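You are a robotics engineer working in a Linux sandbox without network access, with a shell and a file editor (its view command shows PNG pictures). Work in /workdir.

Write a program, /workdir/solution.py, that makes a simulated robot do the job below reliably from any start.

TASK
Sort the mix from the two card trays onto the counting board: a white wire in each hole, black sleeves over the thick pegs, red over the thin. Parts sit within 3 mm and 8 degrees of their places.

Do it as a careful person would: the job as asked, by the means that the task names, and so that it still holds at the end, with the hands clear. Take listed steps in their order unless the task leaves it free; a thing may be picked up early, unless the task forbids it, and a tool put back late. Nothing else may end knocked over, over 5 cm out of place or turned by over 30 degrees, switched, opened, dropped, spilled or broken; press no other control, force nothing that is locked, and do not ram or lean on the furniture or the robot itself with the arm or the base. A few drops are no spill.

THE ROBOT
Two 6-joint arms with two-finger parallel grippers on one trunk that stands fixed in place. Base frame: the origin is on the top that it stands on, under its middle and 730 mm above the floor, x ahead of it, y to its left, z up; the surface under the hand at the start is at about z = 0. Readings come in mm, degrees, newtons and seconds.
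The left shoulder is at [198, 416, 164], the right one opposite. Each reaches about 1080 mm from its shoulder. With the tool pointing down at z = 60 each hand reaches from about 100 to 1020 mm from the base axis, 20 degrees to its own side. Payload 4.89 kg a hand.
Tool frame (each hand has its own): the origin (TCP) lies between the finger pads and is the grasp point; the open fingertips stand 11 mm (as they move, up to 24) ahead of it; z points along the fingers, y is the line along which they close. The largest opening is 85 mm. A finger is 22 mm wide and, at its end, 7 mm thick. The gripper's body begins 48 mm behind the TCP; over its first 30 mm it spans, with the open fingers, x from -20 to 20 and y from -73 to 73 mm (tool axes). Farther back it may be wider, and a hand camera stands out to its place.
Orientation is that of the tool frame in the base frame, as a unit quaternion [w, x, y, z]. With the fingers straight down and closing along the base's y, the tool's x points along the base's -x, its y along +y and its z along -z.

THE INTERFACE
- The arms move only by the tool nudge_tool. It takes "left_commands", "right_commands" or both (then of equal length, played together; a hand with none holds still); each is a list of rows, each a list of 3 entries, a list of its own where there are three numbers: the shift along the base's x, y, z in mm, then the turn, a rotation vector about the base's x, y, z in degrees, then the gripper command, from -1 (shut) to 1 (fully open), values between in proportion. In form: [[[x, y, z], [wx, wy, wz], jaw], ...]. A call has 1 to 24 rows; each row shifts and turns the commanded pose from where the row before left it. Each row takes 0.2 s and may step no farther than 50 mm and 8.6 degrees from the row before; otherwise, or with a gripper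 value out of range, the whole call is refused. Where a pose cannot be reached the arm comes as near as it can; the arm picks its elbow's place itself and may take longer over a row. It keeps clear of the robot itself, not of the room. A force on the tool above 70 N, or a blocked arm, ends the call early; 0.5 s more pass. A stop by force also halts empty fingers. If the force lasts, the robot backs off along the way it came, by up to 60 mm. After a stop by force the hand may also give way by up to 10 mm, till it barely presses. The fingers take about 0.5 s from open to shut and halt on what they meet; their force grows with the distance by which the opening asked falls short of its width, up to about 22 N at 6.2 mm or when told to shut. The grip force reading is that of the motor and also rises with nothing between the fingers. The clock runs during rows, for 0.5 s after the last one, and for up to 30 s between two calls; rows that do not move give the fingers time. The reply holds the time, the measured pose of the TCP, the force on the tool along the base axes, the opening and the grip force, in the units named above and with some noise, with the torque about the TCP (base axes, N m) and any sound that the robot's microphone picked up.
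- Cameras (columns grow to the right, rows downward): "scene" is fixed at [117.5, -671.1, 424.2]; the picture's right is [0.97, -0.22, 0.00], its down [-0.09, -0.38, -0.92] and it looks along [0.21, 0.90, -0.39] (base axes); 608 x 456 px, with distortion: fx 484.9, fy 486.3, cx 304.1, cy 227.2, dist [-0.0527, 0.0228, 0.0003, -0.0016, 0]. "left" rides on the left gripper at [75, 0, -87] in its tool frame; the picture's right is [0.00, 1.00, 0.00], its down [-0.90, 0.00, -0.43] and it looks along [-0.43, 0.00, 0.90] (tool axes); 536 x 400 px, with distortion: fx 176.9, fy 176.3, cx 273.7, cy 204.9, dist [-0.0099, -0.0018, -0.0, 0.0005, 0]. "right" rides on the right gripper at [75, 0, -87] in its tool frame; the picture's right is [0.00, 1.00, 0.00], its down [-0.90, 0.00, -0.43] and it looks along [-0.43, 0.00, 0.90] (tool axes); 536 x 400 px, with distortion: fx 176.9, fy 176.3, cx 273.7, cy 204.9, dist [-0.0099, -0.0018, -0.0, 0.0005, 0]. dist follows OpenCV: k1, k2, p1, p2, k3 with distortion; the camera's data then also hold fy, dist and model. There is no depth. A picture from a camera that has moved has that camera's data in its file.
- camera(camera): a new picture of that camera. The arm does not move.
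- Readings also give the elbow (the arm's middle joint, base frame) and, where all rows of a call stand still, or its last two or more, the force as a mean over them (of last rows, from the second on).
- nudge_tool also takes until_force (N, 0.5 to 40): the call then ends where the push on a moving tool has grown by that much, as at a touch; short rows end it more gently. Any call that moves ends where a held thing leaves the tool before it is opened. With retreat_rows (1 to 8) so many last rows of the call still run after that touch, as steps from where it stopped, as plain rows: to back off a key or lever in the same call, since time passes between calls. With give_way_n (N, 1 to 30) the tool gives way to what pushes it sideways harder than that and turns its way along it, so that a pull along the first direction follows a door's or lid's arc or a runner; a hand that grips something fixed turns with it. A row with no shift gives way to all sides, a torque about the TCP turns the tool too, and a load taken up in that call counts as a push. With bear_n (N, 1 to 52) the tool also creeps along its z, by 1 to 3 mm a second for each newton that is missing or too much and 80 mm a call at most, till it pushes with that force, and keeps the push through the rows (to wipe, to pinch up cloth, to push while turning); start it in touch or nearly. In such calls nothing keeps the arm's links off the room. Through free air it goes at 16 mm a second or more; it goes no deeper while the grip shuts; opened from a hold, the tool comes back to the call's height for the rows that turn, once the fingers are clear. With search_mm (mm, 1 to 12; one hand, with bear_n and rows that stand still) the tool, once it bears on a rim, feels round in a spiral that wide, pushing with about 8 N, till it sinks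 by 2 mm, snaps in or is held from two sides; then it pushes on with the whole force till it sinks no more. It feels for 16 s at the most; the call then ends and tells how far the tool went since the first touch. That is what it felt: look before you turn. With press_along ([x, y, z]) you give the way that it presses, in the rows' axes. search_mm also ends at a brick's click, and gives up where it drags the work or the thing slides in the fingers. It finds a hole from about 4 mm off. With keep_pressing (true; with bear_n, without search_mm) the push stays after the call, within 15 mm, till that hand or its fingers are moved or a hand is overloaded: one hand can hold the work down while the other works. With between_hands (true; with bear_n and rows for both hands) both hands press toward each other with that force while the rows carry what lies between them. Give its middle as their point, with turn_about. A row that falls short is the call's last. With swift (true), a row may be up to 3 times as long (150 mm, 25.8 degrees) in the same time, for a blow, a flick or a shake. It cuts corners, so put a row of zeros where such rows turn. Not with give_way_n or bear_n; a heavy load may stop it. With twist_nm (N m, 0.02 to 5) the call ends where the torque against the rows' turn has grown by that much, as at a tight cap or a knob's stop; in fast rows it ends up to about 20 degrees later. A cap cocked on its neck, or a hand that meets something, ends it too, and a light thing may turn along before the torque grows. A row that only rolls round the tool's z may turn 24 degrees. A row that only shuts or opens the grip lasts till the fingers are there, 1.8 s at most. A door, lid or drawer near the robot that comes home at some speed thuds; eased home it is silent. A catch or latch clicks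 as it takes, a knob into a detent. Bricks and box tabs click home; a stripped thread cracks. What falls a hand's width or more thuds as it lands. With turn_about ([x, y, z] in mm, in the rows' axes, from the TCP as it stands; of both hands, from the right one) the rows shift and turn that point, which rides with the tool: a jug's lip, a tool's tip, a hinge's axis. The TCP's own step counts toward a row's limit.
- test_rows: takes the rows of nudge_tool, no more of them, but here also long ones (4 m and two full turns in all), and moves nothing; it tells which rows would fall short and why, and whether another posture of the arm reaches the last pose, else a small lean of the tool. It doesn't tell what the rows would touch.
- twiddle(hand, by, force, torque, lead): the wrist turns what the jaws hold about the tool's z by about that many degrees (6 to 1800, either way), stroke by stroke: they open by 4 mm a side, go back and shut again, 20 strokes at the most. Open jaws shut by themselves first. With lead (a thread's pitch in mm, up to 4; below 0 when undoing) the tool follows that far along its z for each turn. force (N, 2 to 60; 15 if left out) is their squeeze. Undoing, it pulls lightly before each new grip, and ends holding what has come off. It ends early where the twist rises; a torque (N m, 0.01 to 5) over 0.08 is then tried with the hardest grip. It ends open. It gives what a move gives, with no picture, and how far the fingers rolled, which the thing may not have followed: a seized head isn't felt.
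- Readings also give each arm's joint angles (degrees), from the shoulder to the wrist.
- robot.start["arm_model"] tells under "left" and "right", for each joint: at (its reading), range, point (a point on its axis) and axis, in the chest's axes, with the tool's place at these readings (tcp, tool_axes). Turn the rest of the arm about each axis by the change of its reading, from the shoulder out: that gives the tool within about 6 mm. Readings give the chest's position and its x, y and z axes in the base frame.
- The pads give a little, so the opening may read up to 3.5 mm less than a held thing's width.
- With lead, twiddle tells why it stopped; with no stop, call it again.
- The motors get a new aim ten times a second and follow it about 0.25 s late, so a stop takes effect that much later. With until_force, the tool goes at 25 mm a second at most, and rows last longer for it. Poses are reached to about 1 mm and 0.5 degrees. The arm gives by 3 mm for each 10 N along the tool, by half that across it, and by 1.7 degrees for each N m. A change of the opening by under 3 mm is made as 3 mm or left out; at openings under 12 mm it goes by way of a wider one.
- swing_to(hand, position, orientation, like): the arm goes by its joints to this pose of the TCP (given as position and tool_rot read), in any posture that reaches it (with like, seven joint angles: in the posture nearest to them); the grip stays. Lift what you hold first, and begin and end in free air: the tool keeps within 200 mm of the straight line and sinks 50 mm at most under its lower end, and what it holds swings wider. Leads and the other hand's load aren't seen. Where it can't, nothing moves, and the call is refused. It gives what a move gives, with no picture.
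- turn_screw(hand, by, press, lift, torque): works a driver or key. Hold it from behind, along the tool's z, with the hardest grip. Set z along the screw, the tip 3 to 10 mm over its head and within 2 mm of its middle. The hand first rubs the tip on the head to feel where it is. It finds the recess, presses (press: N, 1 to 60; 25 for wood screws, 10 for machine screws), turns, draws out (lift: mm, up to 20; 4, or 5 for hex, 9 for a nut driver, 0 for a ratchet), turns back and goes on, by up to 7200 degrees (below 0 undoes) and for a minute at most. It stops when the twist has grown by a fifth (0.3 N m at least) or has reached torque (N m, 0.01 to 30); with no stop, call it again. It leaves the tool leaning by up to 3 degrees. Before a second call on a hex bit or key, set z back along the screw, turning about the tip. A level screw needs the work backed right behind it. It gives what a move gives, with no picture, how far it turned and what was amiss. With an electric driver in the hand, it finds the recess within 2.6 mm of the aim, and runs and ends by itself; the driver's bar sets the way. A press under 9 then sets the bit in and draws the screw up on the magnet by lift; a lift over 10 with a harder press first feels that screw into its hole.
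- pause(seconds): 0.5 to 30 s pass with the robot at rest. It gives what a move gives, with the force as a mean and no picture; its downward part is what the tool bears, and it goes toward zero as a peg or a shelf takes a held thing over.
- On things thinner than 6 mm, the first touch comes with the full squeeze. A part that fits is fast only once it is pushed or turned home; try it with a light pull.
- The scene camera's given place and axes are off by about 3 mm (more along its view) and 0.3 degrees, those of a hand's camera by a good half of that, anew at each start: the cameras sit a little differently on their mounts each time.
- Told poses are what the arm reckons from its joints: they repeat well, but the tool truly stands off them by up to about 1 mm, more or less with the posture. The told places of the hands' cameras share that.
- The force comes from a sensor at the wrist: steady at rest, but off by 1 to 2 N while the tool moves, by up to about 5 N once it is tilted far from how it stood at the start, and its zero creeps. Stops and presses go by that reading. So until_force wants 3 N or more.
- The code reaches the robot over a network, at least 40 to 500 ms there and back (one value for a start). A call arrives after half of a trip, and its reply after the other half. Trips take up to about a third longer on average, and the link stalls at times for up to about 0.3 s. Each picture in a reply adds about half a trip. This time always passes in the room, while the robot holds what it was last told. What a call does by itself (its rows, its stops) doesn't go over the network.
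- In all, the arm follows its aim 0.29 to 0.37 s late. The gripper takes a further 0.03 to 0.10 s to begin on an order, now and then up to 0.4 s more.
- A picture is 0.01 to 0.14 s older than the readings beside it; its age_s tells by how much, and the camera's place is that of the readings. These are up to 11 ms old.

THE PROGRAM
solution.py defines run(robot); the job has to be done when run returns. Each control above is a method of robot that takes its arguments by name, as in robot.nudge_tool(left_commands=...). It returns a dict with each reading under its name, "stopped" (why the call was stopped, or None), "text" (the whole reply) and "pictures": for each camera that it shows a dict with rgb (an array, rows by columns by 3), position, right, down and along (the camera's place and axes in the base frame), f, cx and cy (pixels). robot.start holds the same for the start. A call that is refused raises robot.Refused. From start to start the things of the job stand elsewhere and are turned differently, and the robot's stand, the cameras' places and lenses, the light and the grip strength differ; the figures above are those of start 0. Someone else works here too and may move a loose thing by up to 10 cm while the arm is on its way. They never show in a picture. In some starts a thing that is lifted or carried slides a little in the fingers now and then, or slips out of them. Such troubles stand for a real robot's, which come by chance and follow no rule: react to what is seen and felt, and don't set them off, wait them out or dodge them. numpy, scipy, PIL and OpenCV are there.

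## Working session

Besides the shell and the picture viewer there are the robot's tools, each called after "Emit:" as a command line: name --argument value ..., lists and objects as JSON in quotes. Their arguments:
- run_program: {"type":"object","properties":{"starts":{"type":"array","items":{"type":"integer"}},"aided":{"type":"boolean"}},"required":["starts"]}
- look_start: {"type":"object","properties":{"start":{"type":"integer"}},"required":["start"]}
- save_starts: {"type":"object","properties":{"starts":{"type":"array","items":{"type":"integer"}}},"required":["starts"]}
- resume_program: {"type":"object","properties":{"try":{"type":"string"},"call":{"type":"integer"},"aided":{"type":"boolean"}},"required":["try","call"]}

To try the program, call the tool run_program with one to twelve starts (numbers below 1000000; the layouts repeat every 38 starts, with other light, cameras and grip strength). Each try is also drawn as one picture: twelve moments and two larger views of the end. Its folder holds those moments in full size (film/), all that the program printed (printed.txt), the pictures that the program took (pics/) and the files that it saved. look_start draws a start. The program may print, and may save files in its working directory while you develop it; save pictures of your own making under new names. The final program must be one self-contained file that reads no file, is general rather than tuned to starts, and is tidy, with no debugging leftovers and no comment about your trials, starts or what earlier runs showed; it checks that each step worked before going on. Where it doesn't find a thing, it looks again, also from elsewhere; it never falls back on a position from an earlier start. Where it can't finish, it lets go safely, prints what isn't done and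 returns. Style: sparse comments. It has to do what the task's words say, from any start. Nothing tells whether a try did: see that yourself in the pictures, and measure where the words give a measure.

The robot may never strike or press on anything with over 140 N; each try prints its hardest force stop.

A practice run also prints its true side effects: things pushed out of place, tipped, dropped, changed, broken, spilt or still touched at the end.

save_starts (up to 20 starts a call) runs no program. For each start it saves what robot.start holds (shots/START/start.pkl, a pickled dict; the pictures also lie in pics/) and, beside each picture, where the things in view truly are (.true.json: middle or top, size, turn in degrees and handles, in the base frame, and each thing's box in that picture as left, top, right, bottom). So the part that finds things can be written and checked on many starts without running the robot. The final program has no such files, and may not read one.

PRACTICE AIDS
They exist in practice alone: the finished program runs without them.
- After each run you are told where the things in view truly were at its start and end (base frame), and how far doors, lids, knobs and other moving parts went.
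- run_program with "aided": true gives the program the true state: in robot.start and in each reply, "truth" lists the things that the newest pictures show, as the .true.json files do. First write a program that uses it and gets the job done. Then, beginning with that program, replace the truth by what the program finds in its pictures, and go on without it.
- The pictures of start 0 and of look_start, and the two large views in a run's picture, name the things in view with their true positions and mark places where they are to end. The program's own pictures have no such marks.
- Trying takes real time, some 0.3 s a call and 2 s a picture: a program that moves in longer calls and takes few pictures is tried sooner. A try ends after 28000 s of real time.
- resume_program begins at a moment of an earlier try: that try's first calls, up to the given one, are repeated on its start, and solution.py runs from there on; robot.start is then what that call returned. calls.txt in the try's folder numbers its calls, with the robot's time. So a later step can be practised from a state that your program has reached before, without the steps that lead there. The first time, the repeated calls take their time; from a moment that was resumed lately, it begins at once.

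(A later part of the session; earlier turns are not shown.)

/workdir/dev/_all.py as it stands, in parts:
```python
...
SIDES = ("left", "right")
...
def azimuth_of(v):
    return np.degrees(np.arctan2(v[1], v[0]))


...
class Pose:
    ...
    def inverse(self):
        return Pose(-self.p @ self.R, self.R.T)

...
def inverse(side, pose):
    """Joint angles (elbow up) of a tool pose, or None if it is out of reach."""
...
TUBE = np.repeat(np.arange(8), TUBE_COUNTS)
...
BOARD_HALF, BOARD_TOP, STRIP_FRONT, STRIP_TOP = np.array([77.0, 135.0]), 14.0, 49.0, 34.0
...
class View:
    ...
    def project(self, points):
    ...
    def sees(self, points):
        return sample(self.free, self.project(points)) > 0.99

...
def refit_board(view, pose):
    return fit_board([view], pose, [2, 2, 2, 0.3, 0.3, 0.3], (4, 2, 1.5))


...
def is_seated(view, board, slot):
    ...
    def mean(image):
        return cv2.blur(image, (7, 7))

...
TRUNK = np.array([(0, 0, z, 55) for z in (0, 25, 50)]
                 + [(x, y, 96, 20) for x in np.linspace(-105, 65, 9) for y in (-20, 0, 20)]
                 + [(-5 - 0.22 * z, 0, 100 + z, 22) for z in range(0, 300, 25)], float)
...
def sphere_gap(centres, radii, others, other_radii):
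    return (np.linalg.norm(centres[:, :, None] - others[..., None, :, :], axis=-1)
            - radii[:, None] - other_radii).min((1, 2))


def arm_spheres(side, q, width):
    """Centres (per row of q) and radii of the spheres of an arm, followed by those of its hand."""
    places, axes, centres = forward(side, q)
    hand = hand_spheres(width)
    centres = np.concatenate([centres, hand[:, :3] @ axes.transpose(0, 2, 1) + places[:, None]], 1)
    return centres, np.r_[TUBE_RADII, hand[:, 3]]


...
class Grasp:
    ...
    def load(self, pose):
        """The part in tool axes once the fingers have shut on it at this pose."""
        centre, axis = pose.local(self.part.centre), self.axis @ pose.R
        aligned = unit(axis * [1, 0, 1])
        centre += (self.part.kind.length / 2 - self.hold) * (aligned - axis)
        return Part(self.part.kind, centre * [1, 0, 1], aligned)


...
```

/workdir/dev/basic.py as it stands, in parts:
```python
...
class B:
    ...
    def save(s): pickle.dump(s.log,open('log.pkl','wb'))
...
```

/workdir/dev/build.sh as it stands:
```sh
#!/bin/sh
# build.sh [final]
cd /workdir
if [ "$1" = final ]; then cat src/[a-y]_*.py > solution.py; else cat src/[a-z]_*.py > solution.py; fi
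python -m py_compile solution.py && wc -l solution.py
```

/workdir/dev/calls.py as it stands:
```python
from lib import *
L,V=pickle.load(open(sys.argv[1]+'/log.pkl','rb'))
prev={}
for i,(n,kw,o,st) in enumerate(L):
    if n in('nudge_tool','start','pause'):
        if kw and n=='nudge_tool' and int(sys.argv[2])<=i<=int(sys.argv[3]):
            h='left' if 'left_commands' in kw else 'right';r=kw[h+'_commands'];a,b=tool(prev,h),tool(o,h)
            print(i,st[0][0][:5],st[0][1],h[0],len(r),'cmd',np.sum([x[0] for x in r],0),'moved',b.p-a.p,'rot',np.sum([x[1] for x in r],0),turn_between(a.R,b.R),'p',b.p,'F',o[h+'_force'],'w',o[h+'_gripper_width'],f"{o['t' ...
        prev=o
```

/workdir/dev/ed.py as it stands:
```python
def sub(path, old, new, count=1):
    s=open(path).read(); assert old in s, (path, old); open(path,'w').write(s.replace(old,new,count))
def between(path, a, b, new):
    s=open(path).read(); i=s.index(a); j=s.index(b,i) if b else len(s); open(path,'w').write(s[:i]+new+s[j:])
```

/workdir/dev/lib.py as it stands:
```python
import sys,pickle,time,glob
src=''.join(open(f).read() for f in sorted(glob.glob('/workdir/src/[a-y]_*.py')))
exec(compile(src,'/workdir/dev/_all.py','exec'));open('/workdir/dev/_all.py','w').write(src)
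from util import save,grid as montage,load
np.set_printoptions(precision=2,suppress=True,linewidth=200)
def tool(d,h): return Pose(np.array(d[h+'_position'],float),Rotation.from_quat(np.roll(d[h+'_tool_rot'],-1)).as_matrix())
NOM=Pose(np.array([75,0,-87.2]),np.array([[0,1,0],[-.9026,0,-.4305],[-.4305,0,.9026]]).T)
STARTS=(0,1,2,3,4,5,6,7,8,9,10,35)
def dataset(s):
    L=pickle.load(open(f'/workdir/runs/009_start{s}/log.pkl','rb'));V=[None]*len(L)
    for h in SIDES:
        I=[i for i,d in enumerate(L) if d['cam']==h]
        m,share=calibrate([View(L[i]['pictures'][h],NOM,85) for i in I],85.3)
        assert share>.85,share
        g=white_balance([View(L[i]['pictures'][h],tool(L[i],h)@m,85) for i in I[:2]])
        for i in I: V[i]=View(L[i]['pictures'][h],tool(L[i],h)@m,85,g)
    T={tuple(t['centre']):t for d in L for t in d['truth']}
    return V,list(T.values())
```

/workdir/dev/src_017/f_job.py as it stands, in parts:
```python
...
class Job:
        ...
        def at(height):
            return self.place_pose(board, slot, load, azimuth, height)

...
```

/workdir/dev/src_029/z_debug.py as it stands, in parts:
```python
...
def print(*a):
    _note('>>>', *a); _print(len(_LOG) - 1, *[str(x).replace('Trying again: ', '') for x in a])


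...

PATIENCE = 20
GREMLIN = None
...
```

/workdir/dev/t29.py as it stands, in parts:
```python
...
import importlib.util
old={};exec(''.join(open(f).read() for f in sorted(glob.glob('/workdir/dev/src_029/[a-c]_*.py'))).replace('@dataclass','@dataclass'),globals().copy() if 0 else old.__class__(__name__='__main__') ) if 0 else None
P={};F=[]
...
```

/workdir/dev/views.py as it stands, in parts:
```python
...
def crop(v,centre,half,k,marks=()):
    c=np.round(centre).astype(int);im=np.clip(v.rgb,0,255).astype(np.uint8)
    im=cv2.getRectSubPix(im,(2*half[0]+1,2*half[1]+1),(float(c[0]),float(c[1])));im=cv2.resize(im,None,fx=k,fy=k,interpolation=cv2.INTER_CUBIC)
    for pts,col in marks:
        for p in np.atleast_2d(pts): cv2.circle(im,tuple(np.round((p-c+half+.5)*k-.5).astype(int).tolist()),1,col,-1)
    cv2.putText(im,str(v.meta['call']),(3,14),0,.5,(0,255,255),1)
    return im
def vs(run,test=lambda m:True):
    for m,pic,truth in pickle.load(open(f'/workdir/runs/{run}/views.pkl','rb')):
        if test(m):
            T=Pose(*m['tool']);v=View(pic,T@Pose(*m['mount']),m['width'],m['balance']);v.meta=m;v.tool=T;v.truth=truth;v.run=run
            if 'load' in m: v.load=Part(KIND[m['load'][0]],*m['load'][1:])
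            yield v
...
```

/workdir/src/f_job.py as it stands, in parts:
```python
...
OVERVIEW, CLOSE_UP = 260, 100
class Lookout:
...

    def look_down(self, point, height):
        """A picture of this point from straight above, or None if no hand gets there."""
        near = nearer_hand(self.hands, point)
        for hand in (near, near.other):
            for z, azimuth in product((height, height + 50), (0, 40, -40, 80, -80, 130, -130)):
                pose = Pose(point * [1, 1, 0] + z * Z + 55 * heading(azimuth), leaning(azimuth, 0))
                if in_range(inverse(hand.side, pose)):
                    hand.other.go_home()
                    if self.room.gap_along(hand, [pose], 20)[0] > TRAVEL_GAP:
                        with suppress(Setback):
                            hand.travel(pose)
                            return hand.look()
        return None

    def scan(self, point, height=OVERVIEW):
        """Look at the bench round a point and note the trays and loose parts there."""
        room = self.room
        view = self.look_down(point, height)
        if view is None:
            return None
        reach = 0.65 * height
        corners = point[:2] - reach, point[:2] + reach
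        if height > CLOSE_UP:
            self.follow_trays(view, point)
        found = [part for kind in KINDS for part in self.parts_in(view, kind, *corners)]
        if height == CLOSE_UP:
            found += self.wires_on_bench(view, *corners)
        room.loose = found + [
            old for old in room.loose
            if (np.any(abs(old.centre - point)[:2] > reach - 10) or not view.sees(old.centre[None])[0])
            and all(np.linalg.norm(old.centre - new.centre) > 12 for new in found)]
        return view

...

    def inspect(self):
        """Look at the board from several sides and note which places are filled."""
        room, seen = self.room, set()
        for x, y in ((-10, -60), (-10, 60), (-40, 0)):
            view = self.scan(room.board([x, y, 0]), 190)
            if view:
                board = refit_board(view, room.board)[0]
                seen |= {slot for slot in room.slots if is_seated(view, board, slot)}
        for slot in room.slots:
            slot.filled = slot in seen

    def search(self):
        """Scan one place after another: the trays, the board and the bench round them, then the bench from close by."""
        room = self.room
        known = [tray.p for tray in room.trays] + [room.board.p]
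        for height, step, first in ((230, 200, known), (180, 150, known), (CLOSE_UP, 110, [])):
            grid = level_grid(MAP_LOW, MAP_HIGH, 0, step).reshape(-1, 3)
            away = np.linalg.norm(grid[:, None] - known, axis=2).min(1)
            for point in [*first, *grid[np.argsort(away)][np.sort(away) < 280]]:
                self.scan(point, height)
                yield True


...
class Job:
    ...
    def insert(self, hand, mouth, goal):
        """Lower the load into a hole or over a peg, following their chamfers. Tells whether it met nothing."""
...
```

```bash
cd /workdir/src; cat > ../dev/e1.py <<'EOF'
import sys; sys.path.insert(0,'/workdir/dev')
from ed import *
between('f_job.py','    def inspect(self):','    def search(self):','''    def inspect(self):
        """Look at the board from one side after another, until it is clear which places are filled."""
        room, votes = self.room, np.zeros(len(self.room.slots))
        for x, y in ((-10, -60), (-10, 60), (-40, 0), (10, -110), (10, 110), (20, 0)):
            view = self.scan(room.board([x, y, 0]), 190, azimuth_of(room.board.R[:, 0]))
            if view:
                board = refit_board(view, room.board)[0]
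                for i, slot in enumerate(room.slots):
                    if view.sees(board([slot.at(slot.kind.mouth), slot.at(BOARD_TOP + slot.kind.length)])).all():
                        votes[i] += 1 if is_seated(view, board, slot) else -1
            if abs(votes).min() > 1:
                break
        for slot, vote in zip(room.slots, votes):
            slot.filled = bool(vote > 0) if vote else slot.filled

''')
sub('f_job.py','def look_down(self, point, height):','def look_down(self, point, height, facing):')
sub('f_job.py','''            for z, azimuth in product((height, height + 50), (0, 40, -40, 80, -80, 130, -130)):''','''            for z, azimuth in product((height, height + 50), facing + np.array([0, 40, -40, 80, -80, 130, -130])):''')
sub('f_job.py','def scan(self, point, height=OVERVIEW):','def scan(self, point, height=OVERVIEW, facing=0.0):')
sub('f_job.py','view = self.look_down(point, height)','view = self.look_down(point, height, facing)')
EOF
python3 ../dev/e1.py; cd ..; for r in 034_start19258 034_start19336; do echo $r; grep -n -B6 -A8 -e 'isn.t in its place' -e 'fell short' runs/$r/notes.txt | cut -c1-230; done; grep -h '>>> Trying' runs/034*/notes.txt runs/029*/notes.txt runs/027*/notes.txt | sed 's/.*Trying again: //' | sort | uniq -c
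```

```text
034_start19258
43-[232 426s]   PLACE azimuth=70 miss=[ 0.18 -0.09 -9.11] y -105.0 board [-0.25  0.15  0.17] seat [0.56 0.9  0.79] 
44-[242 447s] PICK l black [416. 532.  10.] az 105 lean 34 hold 9 w 10.8/1.6 error=0.56 along 0.0 side 0.0
45-[246 460s]     load gauge [ 1.32  0.32 -0.1  -0.2 ] lean 35
46-[250 468s]     ins 0  depth 10.0/9.0 end [ 0.03 -0.01]
47-[251 468s]     load gauge [1.36 0.39 0.2  2.75] lean 20
48-[251 468s]   PLACE azimuth=30 miss=[ -6.02  -3.53 -11.09] y 21.0 board [ 0.06 -1.18 -0.17] 
49:[251 468s] >>> Trying again: the black sleeve isn't in its place.
50-[258 489s]   LAY [418. 522.  32.]
51-[260 493s] SCAN [364. 141.   0.] [0, 3, 4] []
52-[262 497s] SCAN [364. 261.   0.] [0, 3, 4] []
53-[264 500s] SCAN [334. 201.   0.] [0, 3, 4] []
54-[264 500s] INSPECT 1111111110000000
55-[266 504s] SCAN [416. 532.  10.] [0, 3, 4] []
56-[275 522s] PICK l black [353. 647.  10.] az 140 lean 34 hold 9 w 10.4/2.5 error=0.35 along 0.0 side 0.0
57-[280 538s]     load gauge [ 1.3  0.4  0.1 -0.1] lean 35
034_start19336
60-[307 597s]     ins 0  depth 9.0/9.0 end [0.37 0.66]
61-[310 601s]   PLACE azimuth=-90 miss=[ 0.37  0.66 -9.02] y 21.0 board [ 1.54 -0.51 -0.5 ] seat [0.44 0.95 0.87] 
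62-[319 617s] PICK l red s [433. 523.   8.] az 31 lean 22 hold 5 w 7.5/41.4 error=0.33 along 0.0 side 0.0
63-[323 628s]     load gauge [ 1.29  0.88  0.25 -0.  ] lean 23
64-[326 635s]     ins 0  depth -1.0/9.0 end [0.07 0.05]
65-[326 635s]   PLACE azimuth=30 y 63.0 board [3.23 0.7  0.02] 
66:[326 635s] >>> Trying again: the left hand fell short.
67-[333 653s]   LAY [428. 520.  32.]
68-[335 657s] SCAN [362. 139.  -0.] [0, 0, 3] []
69-[337 661s] SCAN [362. 259.  -0.] [0, 0, 3] []
70-[339 664s] SCAN [332. 199.  -0.] [0, 0, 3] []
71-[339 664s] INSPECT 1111111111110010
72-[341 670s] SCAN [433. 523.   8.] [0, 0, 3] []
73-[351 690s] PICK r red s [211. -14.   8.] az 58 lean 34 hold 5 w 7.5/41.8 error=0.15 along 0.0 side 0.0
74-[354 697s]     load gauge [ 1.13  0.63 -0.   -0.35] lean 36
      6 no room to take the black sleeve.
      1 no room to take the red sleeve.
      2 no room to take the white wire.
      2 something slipped in the right hand.
      2 the black sleeve isn't in its place.
      2 the fingers missed the black sleeve.
      1 the floor isn't where it should be.
      1 the left hand fell short.
     13 the white wire doesn't show in its place.
      3 the white wire isn't where it was.
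```

```bash
cd /workdir/dev; cat > t35.py <<'EOF'
from views import *
ims=[]
for run,calls in (('034_start19258',(246,251)),('034_start19336',(323,)),):
    for v in vs(run,lambda m:m['call'] in calls):
        ld=v.load;pts=v.tool([ld.tip,2*ld.centre-ld.tip]);px=v.project(pts)
        ims.append(crop(v,px.mean(0),(60,60),4,[(px,(255,0,0))]))
save('a',montage(ims,3))
EOF
python3 t35.py; python3 calls.py ../runs/034_start19336 322 330 2>&1 | cut -c1-260;  python3 calls.py ../runs/034_start19258 246 254 2>&1 | cut -c1-260; grep -n -B5 -A2 'slipped' ../runs/027_start8015/notes.txt | cut -c1-200
```

```text
322 appro 1515 l 6 cmd [  0.9   -0.72 -16.04] moved [  1.4  -0.9 -17.1] rot [-0.36  0.28  0.3 ] [-0.31  0.54  0.46] p [310.9 249.7  59.6] F [-1.6, 1.1, 1.2] w 7.5 2.0s 
324 place 1538 l 3 cmd [ 2.71  0.91 -7.75] moved [ 3.1  0.9 -7. ] rot [-0.74  0.93 -0.24] [-0.88  1.05  0.03] p [314.  250.6  52.6] F [-1.8, 1.5, 0.4] w 7.5 1.6s 
325 inser 1486 l 3 cmd [0 0 0] moved [0. 0. 0.] rot [0 0 0] [0. 0. 0.] p [314.  250.6  52.6] F [-1.8, 1.3, 0.3] w 7.5 1.4s 
326 inser 1488 l 17 cmd [ 0.    0.   -9.68] moved [-0.2  0.  -3.7] rot [0. 0. 0.] [0. 0. 0.] p [313.8 250.6  48.9] F [-1.6, 0.7, 0.3] w 7.5 4.2s 
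327 recov 1564 l 5 cmd [ 0.  0. 30.] moved [ 0.2 -0.2 29.5] rot [0. 0. 0.] [0. 0. 0.] p [314.  250.4  78.4] F [-1.3, 1.4, -0.4] w 7.5 1.8s 
328 lay 1464 l 24 cmd [114.38 243.54  52.28] moved [114.1 243.3  52.6] rot [-96.01 -35.53 129.72] [-100.57  -54.82  118.63] p [428.1 493.7 131. ] F [-0.8, -0.4, -0.7] w 7.5 5.9s 
329 lay 1464 l 5 cmd [ -0.08  25.66 -58.88] moved [ -0.8  25.9 -59.2] rot [-7.01 -4.82 13.52] [-7.06 -4.72 13.51] p [427.3 519.6  71.8] F [-0.4, 0.3, 1.1] w 7.5 1.8s 
330 lay 1465 l 9 cmd [  1.   0. -32.] moved [  1.4   0.4 -32.3] rot [-0.06 -0.13 -0.14] [0. 0. 0.] p [428.7 520.   39.5] F [-0.7, -0.1, 0.1] w 7.5 2.6s 
247 place 1538 l 4 cmd [ -0.12  -1.63 -10.41] moved [ -0.1  -1.3 -10.7] rot [-0.57  0.58  0.63] [-0.54  0.59  0.47] p [365.  210.   62.5] F [-0.1, 3.9, -1.2] w 10.8 1.6s 
248 inser 1486 l 3 cmd [0 0 0] moved [0. 0. 0.] rot [0 0 0] [0. 0. 0.] p [365.  210.   62.5] F [-0.4, 3.9, -1.1] w 10.8 1.3s 
249 inser 1488 l 15 cmd [ 0.    0.   -8.71] moved [-0.1 -0.4 -8.4] rot [0. 0. 0.] [-0.05 -0.01 -0.15] p [364.9 209.6  54.1] F [-0.6, 3.4, -0.9] w 10.8 3.9s 
250 inser 1488 l 4 cmd [ 0.    0.   -4.31] moved [ 0.1  0.1 -5.3] rot [0. 0. 0.] [0.05 0.01 0.15] p [365.  209.7  48.8] F [-1.1, 4.6, 0.0] w 10.8 1.4s 
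252 recov 1564 l 5 cmd [ 0.  0. 30.] moved [-0.2 -0.1 30.3] rot [0. 0. 0.] [-0.05 -0.01 -0.15] p [364.8 209.6  79.1] F [-0.2, 3.7, -1.5] w 10.8 1.8s 
253 lay 1464 l 24 cmd [-59.11 372.93 211.17] moved [-58.3 372.4 211.2] rot [ -6.89 -11.49 109.2 ] [-24.12 -15.07 106.3 ] p [306.5 582.  290.3] F [1.8, -1.5, -0.1] w 10.8 6.8s 
254 lay 1464 l 20 cmd [ 112.61  -60.13 -218.77] moved [ 111.7  -59.9 -218.7] rot [ 27.74 -76.77 116.9 ] [ 32.78 -80.26 113.34] p [418.2 522.1  71.6] F [1.5, -0.4, 0.4] w 10.8 4.6s 
40-[213 449s]     ins 0  depth 9.1/9.0 end [0.11 0.28]
41-[214 449s]     load gauge [ 1.07  0.53 -0.05 -0.2 ] lean 29
42-[217 453s]   PLACE azimuth=-60 miss=[-0.   -0.15 -8.87] y 105.0 board [-0.5  -0.85 -0.26] seat [0.59 0.92 0.93] 
43-[228 480s] PICK r black [ 258. -152.   10.] az -6 lean 34 hold 9 w 10.3/1.8 explained=0.7 error=0.04 along 0.0 side 0.0
44-[229 486s]   PLACE  
45:[229 486s] >>> Trying again: something slipped in the right hand.
46-[234 501s] SCAN [285. 125.   0.] [0, 3, 4] []
47-[236 505s] SCAN [370. 210.  -0.] [0, 3, 4] []
--
68-[321 705s] SCAN [307. 189.   0.] [0, 1, 4] []
69-[321 705s] INSPECT 1111111101110000
70-[324 714s] SCAN [ 102. -124.   10.] [0, 1, 4] []
71-[333 733s] PICK r black [ 101. -124.   10.] az 144 lean 39 hold 9 w 10.3/2.9 explained=0.79 error=0.03 along 0.0 side 0.0
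72-[334 739s]   PLACE  
73:[334 739s] >>> Trying again: something slipped in the right hand.
74-[339 753s] SCAN [285. 125.   0.] [0, 1, 4] []
75-[341 757s] SCAN [370. 210.  -0.] [0, 1, 4] []
```

View /workdir/v/a.png

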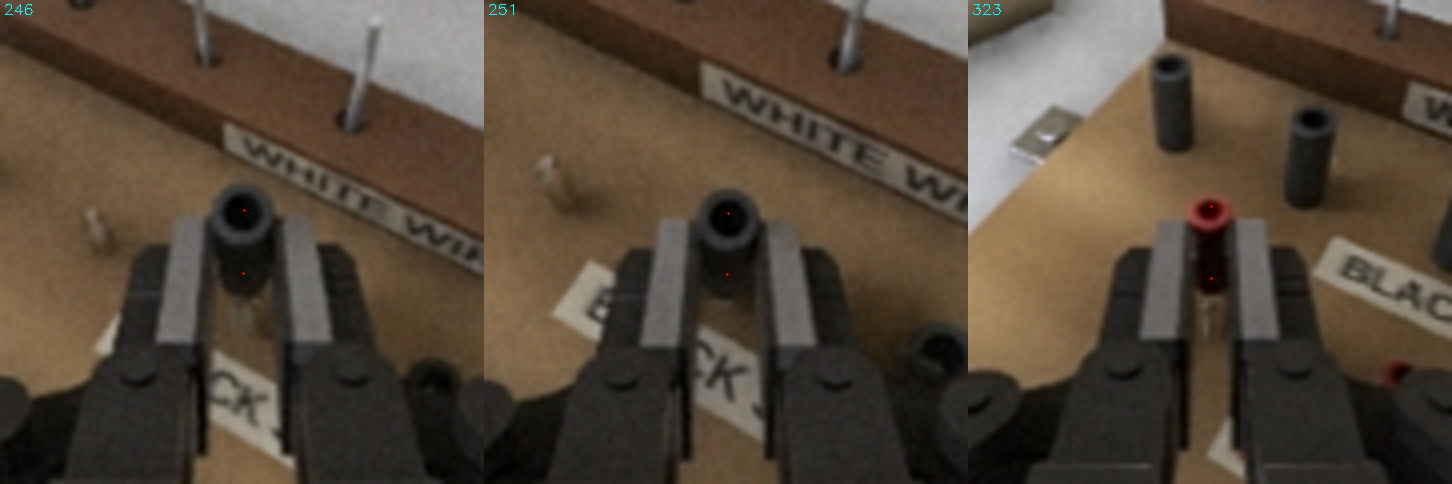

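```bash
cd /workdir/dev; python3 - <<'EOF'
from views import *
L,V=pickle.load(open('/workdir/runs/034_start19336/log.pkl','rb'))
print(L[326][2]['text'][:1500])
o=L[326][2]
P=tool(o,'left');q=inverse('left',P);print(np.degrees(q))
centres,radii=arm_spheres('left',q[None],8)
tube = np.r_[TUBE, np.full(len(radii) - len(TUBE), 8)]
coarse = radii > 3
far, grip = coarse & (tube > 5), coarse & (tube == 8)
print(sphere_gap(centres[:, far], radii[far], centres[:, tube < 3], radii[tube < 3]) - 36,sphere_gap(centres[:, grip], radii[grip], centres[:, tube == 4], radii[tube == 4]) - 30,sphere_gap(centres[:, coarse], radii[coarse], TRUNK[:, :3], TRUNK[:, 3]) - 30)
for t in range(9):
    m=(tube==t)&coarse
    print(t,sphere_gap(centres[:, m], radii[m], TRUNK[:, :3], TRUNK[:, 3]), (centres[0,m,2]-radii[m]).min())
EOF
```

```text
t: 634.7
left_position: [313.8, 250.6, 48.9]
left_tool_rot: [-0.143, 0.807, 0.219, 0.529]
left_force: [-1.6, 0.7, 0.3]
left_torque: [-0.08, 0.02, -0.16]
left_gripper_width: 7.5
left_grip_force: 41.7
left_joint angles: [49.8, 41.7, 0.0, 156.2, 219.5, 154.7, -113.6]
left_elbow: [237.1, 199.9, 481.9]
right_position: [290.3, -250.3, 420.4]
right_tool_rot: [0.002, 0.001, 1.0, 0.0]
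right_force: [0.7, -0.5, -0.2]
right_torque: [0.08, 0.1, 0.0]
right_gripper_width: 20.5
right_grip_force: 0.0
right_joint angles: [8.5, -30.7, 0.0, 100.9, 70.5, 90.0, 8.6]
right_elbow: [-156.0, -444.9, 528.8]
left joints allow a turn about the tool's z of: [60.0, 0.0]
chest position: [-0.0, -0.2, 164.1]
chest axes: [[1.0, 0.0, 0.0], [0.0, 1.0, 0.0], [0.0, 0.0, 1.0]]
[  49.82   41.54  156.25  219.29  154.6  -113.5 ]
[25.55] [3.91] [39.3]
0 [304.27] -41.0
1 [225.72] 104.0
2 [158.41] 112.0
3 [170.14] 426.09963745007013
4 [225.97] 68.84008067564258
5 [129.16] 67.84008067564258
6 [77.78] 64.1753953965335
7 [69.3] 60.58378189094549
8 [186.19] 31.298519259629828
```

```bash
cd /workdir/dev; cat > t36.py <<'EOF'
from views import *
import os
runs=[r for r in sorted(os.listdir('/workdir/runs')) if r[:3] in sys.argv[1].split(',')]
R=[]
for run in runs:
    L,V=pickle.load(open(f'/workdir/runs/{run}/log.pkl','rb'))
    best=None
    for i,(n,kw,o,st) in enumerate(L):
        if n!='nudge_tool': continue
        for s in SIDES:
            if s+'_commands' in kw:
                j=np.delete(o[s+'_joint angles'],2)
                if j[2]>154.5: R.append((j[2],run,i,st[0][0],j.tolist()))
R.sort(reverse=True);seen=set()
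for r in R:
    k=(r[1],r[2]//12)
    if k not in seen: seen.add(k);print(r)
    if len(seen)>14: break
EOF
python3 t36.py 027,029,034
```

```text
(np.float64(157.6), '034_start19258', 109, 'pick', [7.9, 8.6, 157.6, 193.3, 81.3, -15.6])
(np.float64(157.6), '029_start11802', 321, 'pick', [30.2, 16.0, 157.6, 204.3, 74.2, -24.8])
(np.float64(157.6), '027_start8015', 227, 'pick', [51.1, 10.8, 157.6, 188.5, 117.8, 51.6])
(np.float64(157.5), '034_start19453', 216, 'pick', [51.3, 11.1, 157.5, 188.5, 118.2, 52.5])
(np.float64(157.5), '027_start5705', 343, 'pick', [-26.0, -10.6, 157.5, 133.8, 121.6, 114.0])
(np.float64(157.5), '027_start4943', 359, 'pick', [-32.8, 10.7, 157.5, 196.4, 87.3, -5.0])
(np.float64(157.4), '029_start11451', 121, 'pick', [18.6, 17.2, 157.4, 208.5, 86.3, -5.1])
(np.float64(157.3), '034_start19336', 321, 'approach', [51.2, 34.8, 157.3, 213.2, 156.7, -113.1])
(np.float64(157.3), '029_start11802', 324, 'pick', [30.7, 16.7, 157.3, 204.7, 74.8, -24.6])
(np.float64(157.3), '029_start11451', 119, 'pick', [19.0, 16.5, 157.3, 207.9, 86.9, -5.0])
(np.float64(157.2), '034_start19453', 215, 'pick', [51.4, 10.0, 157.2, 187.0, 118.2, 52.7])
(np.float64(157.2), '034_start19336', 327, 'recover', [49.9, 31.8, 157.2, 210.6, 154.7, -113.6])
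(np.float64(157.2), '034_start19258', 107, 'pick', [8.9, 7.8, 157.2, 192.2, 82.6, -14.6])
(np.float64(157.2), '034_start19063', 102, 'pick', [13.6, 15.6, 157.2, 206.2, 82.1, -12.1])
(np.float64(157.2), '029_start11763', 318, 'pick', [-23.5, -6.2, 157.2, 135.7, 126.5, 114.6])
```

```bash
cd /workdir; grep -h -B1 -A3 -e "isn't where it" -e 'missed the' runs/034*/notes.txt runs/029*/notes.txt runs/027*/notes.txt | cut -c1-200; grep -l -e "isn't where it" -e 'missed the' runs/034*/notes.txt runs/029*/notes.txt runs/027*/notes.txt
```

```text
[308 626s] PICK r black [321. -45.  10.] az -111 lean 34 hold 9 w 19.4/0.1 explained=0.75 error=0.36 along 0.0 side 0.0
[308 626s] >>> Trying again: the fingers missed the black sleeve.
[311 632s] SCAN [321. -45.  10.] [0, 1, 4] []
[320 652s] PICK r black [322. -45.  10.] az -114 lean 34 hold 9 w 10.4/2.0 explained=0.75 error=0.28 along 0.0 side 0.0
[323 659s]     load gauge [ 1.71  0.49  0.05 -0.2 ] lean 36
--
[206 390s] PICK r black [ 241. -141.   10.] az -105 lean 34 hold 9 w 19.5/0.1 explained=0.71 error=-0.24 along 0.0 side 0.0
[206 390s] >>> Trying again: the fingers missed the black sleeve.
[209 396s] SCAN [ 241. -141.   10.] [0, 5, 4] []
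[218 411s] PICK r black [244. -74.  10.] az -67 lean 34 hold 9 w 10.5/2.6 explained=0.85 error=0.14 along 0.0 side 0.0
[221 418s]     load gauge [ 1.95  0.69 -0.4  -0.45] lean 35
--
[30 61s] PICK r white [ 311. -221.   13.] az -183 lean 34 hold 23 w 11.2/0.0 explained=0.67 along 0.0 side 0.0
[30 61s] >>> Trying again: the white wire isn't where it was.
[33 68s] SCAN [ 311. -221.   13.] [6, 6, 4] 
[41 88s] PICK r white [ 329. -162.   13.] az 169 lean 34 hold 23 w 2.4/37.8 explained=0.85 error=0.0 along 0.0 side 0.0
[44 95s]     load 
--
[156 338s] PICK r white [ 311. -221.   13.] az -183 lean 28 hold 23 w 10.8/0.1 explained=0.68 along 0.0 side 0.0
[156 338s] >>> Trying again: the white wire isn't where it was.
[159 346s] SCAN [ 311. -221.   13.] [1, 6, 4] []
[165 360s] PICK r white [ 311. -221.   13.] az -3 lean -25 hold 9.0 w 10.8/0.1 explained=0.93 error=2.7 along 0.0 side 0.0
[165 360s] >>> Trying again: the floor isn't where it should be.
[168 364s] SCAN [ 311. -221.   13.] [1, 6, 4] []
[171 379s] PICK r white [ 311. -221.   13.] az -183 lean 22 hold 23 w 10.8/0.1 explained=0.68 along 0.0 side 0.0
[171 379s] >>> Trying again: the white wire isn't where it was.
[174 386s] SCAN [ 311. -221.   13.] [1, 6, 4] []
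[183 406s] PICK r white [ 310. -221.   13.] az -10 lean -25 hold 9.0 w 2.9/38.2 explained=0.93 error=2.5 along 0.0 side 0.0
[188 416s]   LAY [ 327. -164.   31.]
runs/029_start11529/notes.txt
runs/029_start11724/notes.txt
runs/027_start5324/notes.txt
```

```bash
cd /workdir; sed -i 's/^PATIENCE = 20/PATIENCE = 30/' src/z_debug.py; dev/build.sh; python3 -c "
print([38*k+l for k,l in zip(range(600,612),(35,6,35,6,1,4,7,10,13,16,19,22))])"
```

```text
1802 solution.py
[22835, 22844, 22911, 22920, 22953, 22994, 23035, 23076, 23117, 23158, 23199, 23240]
```

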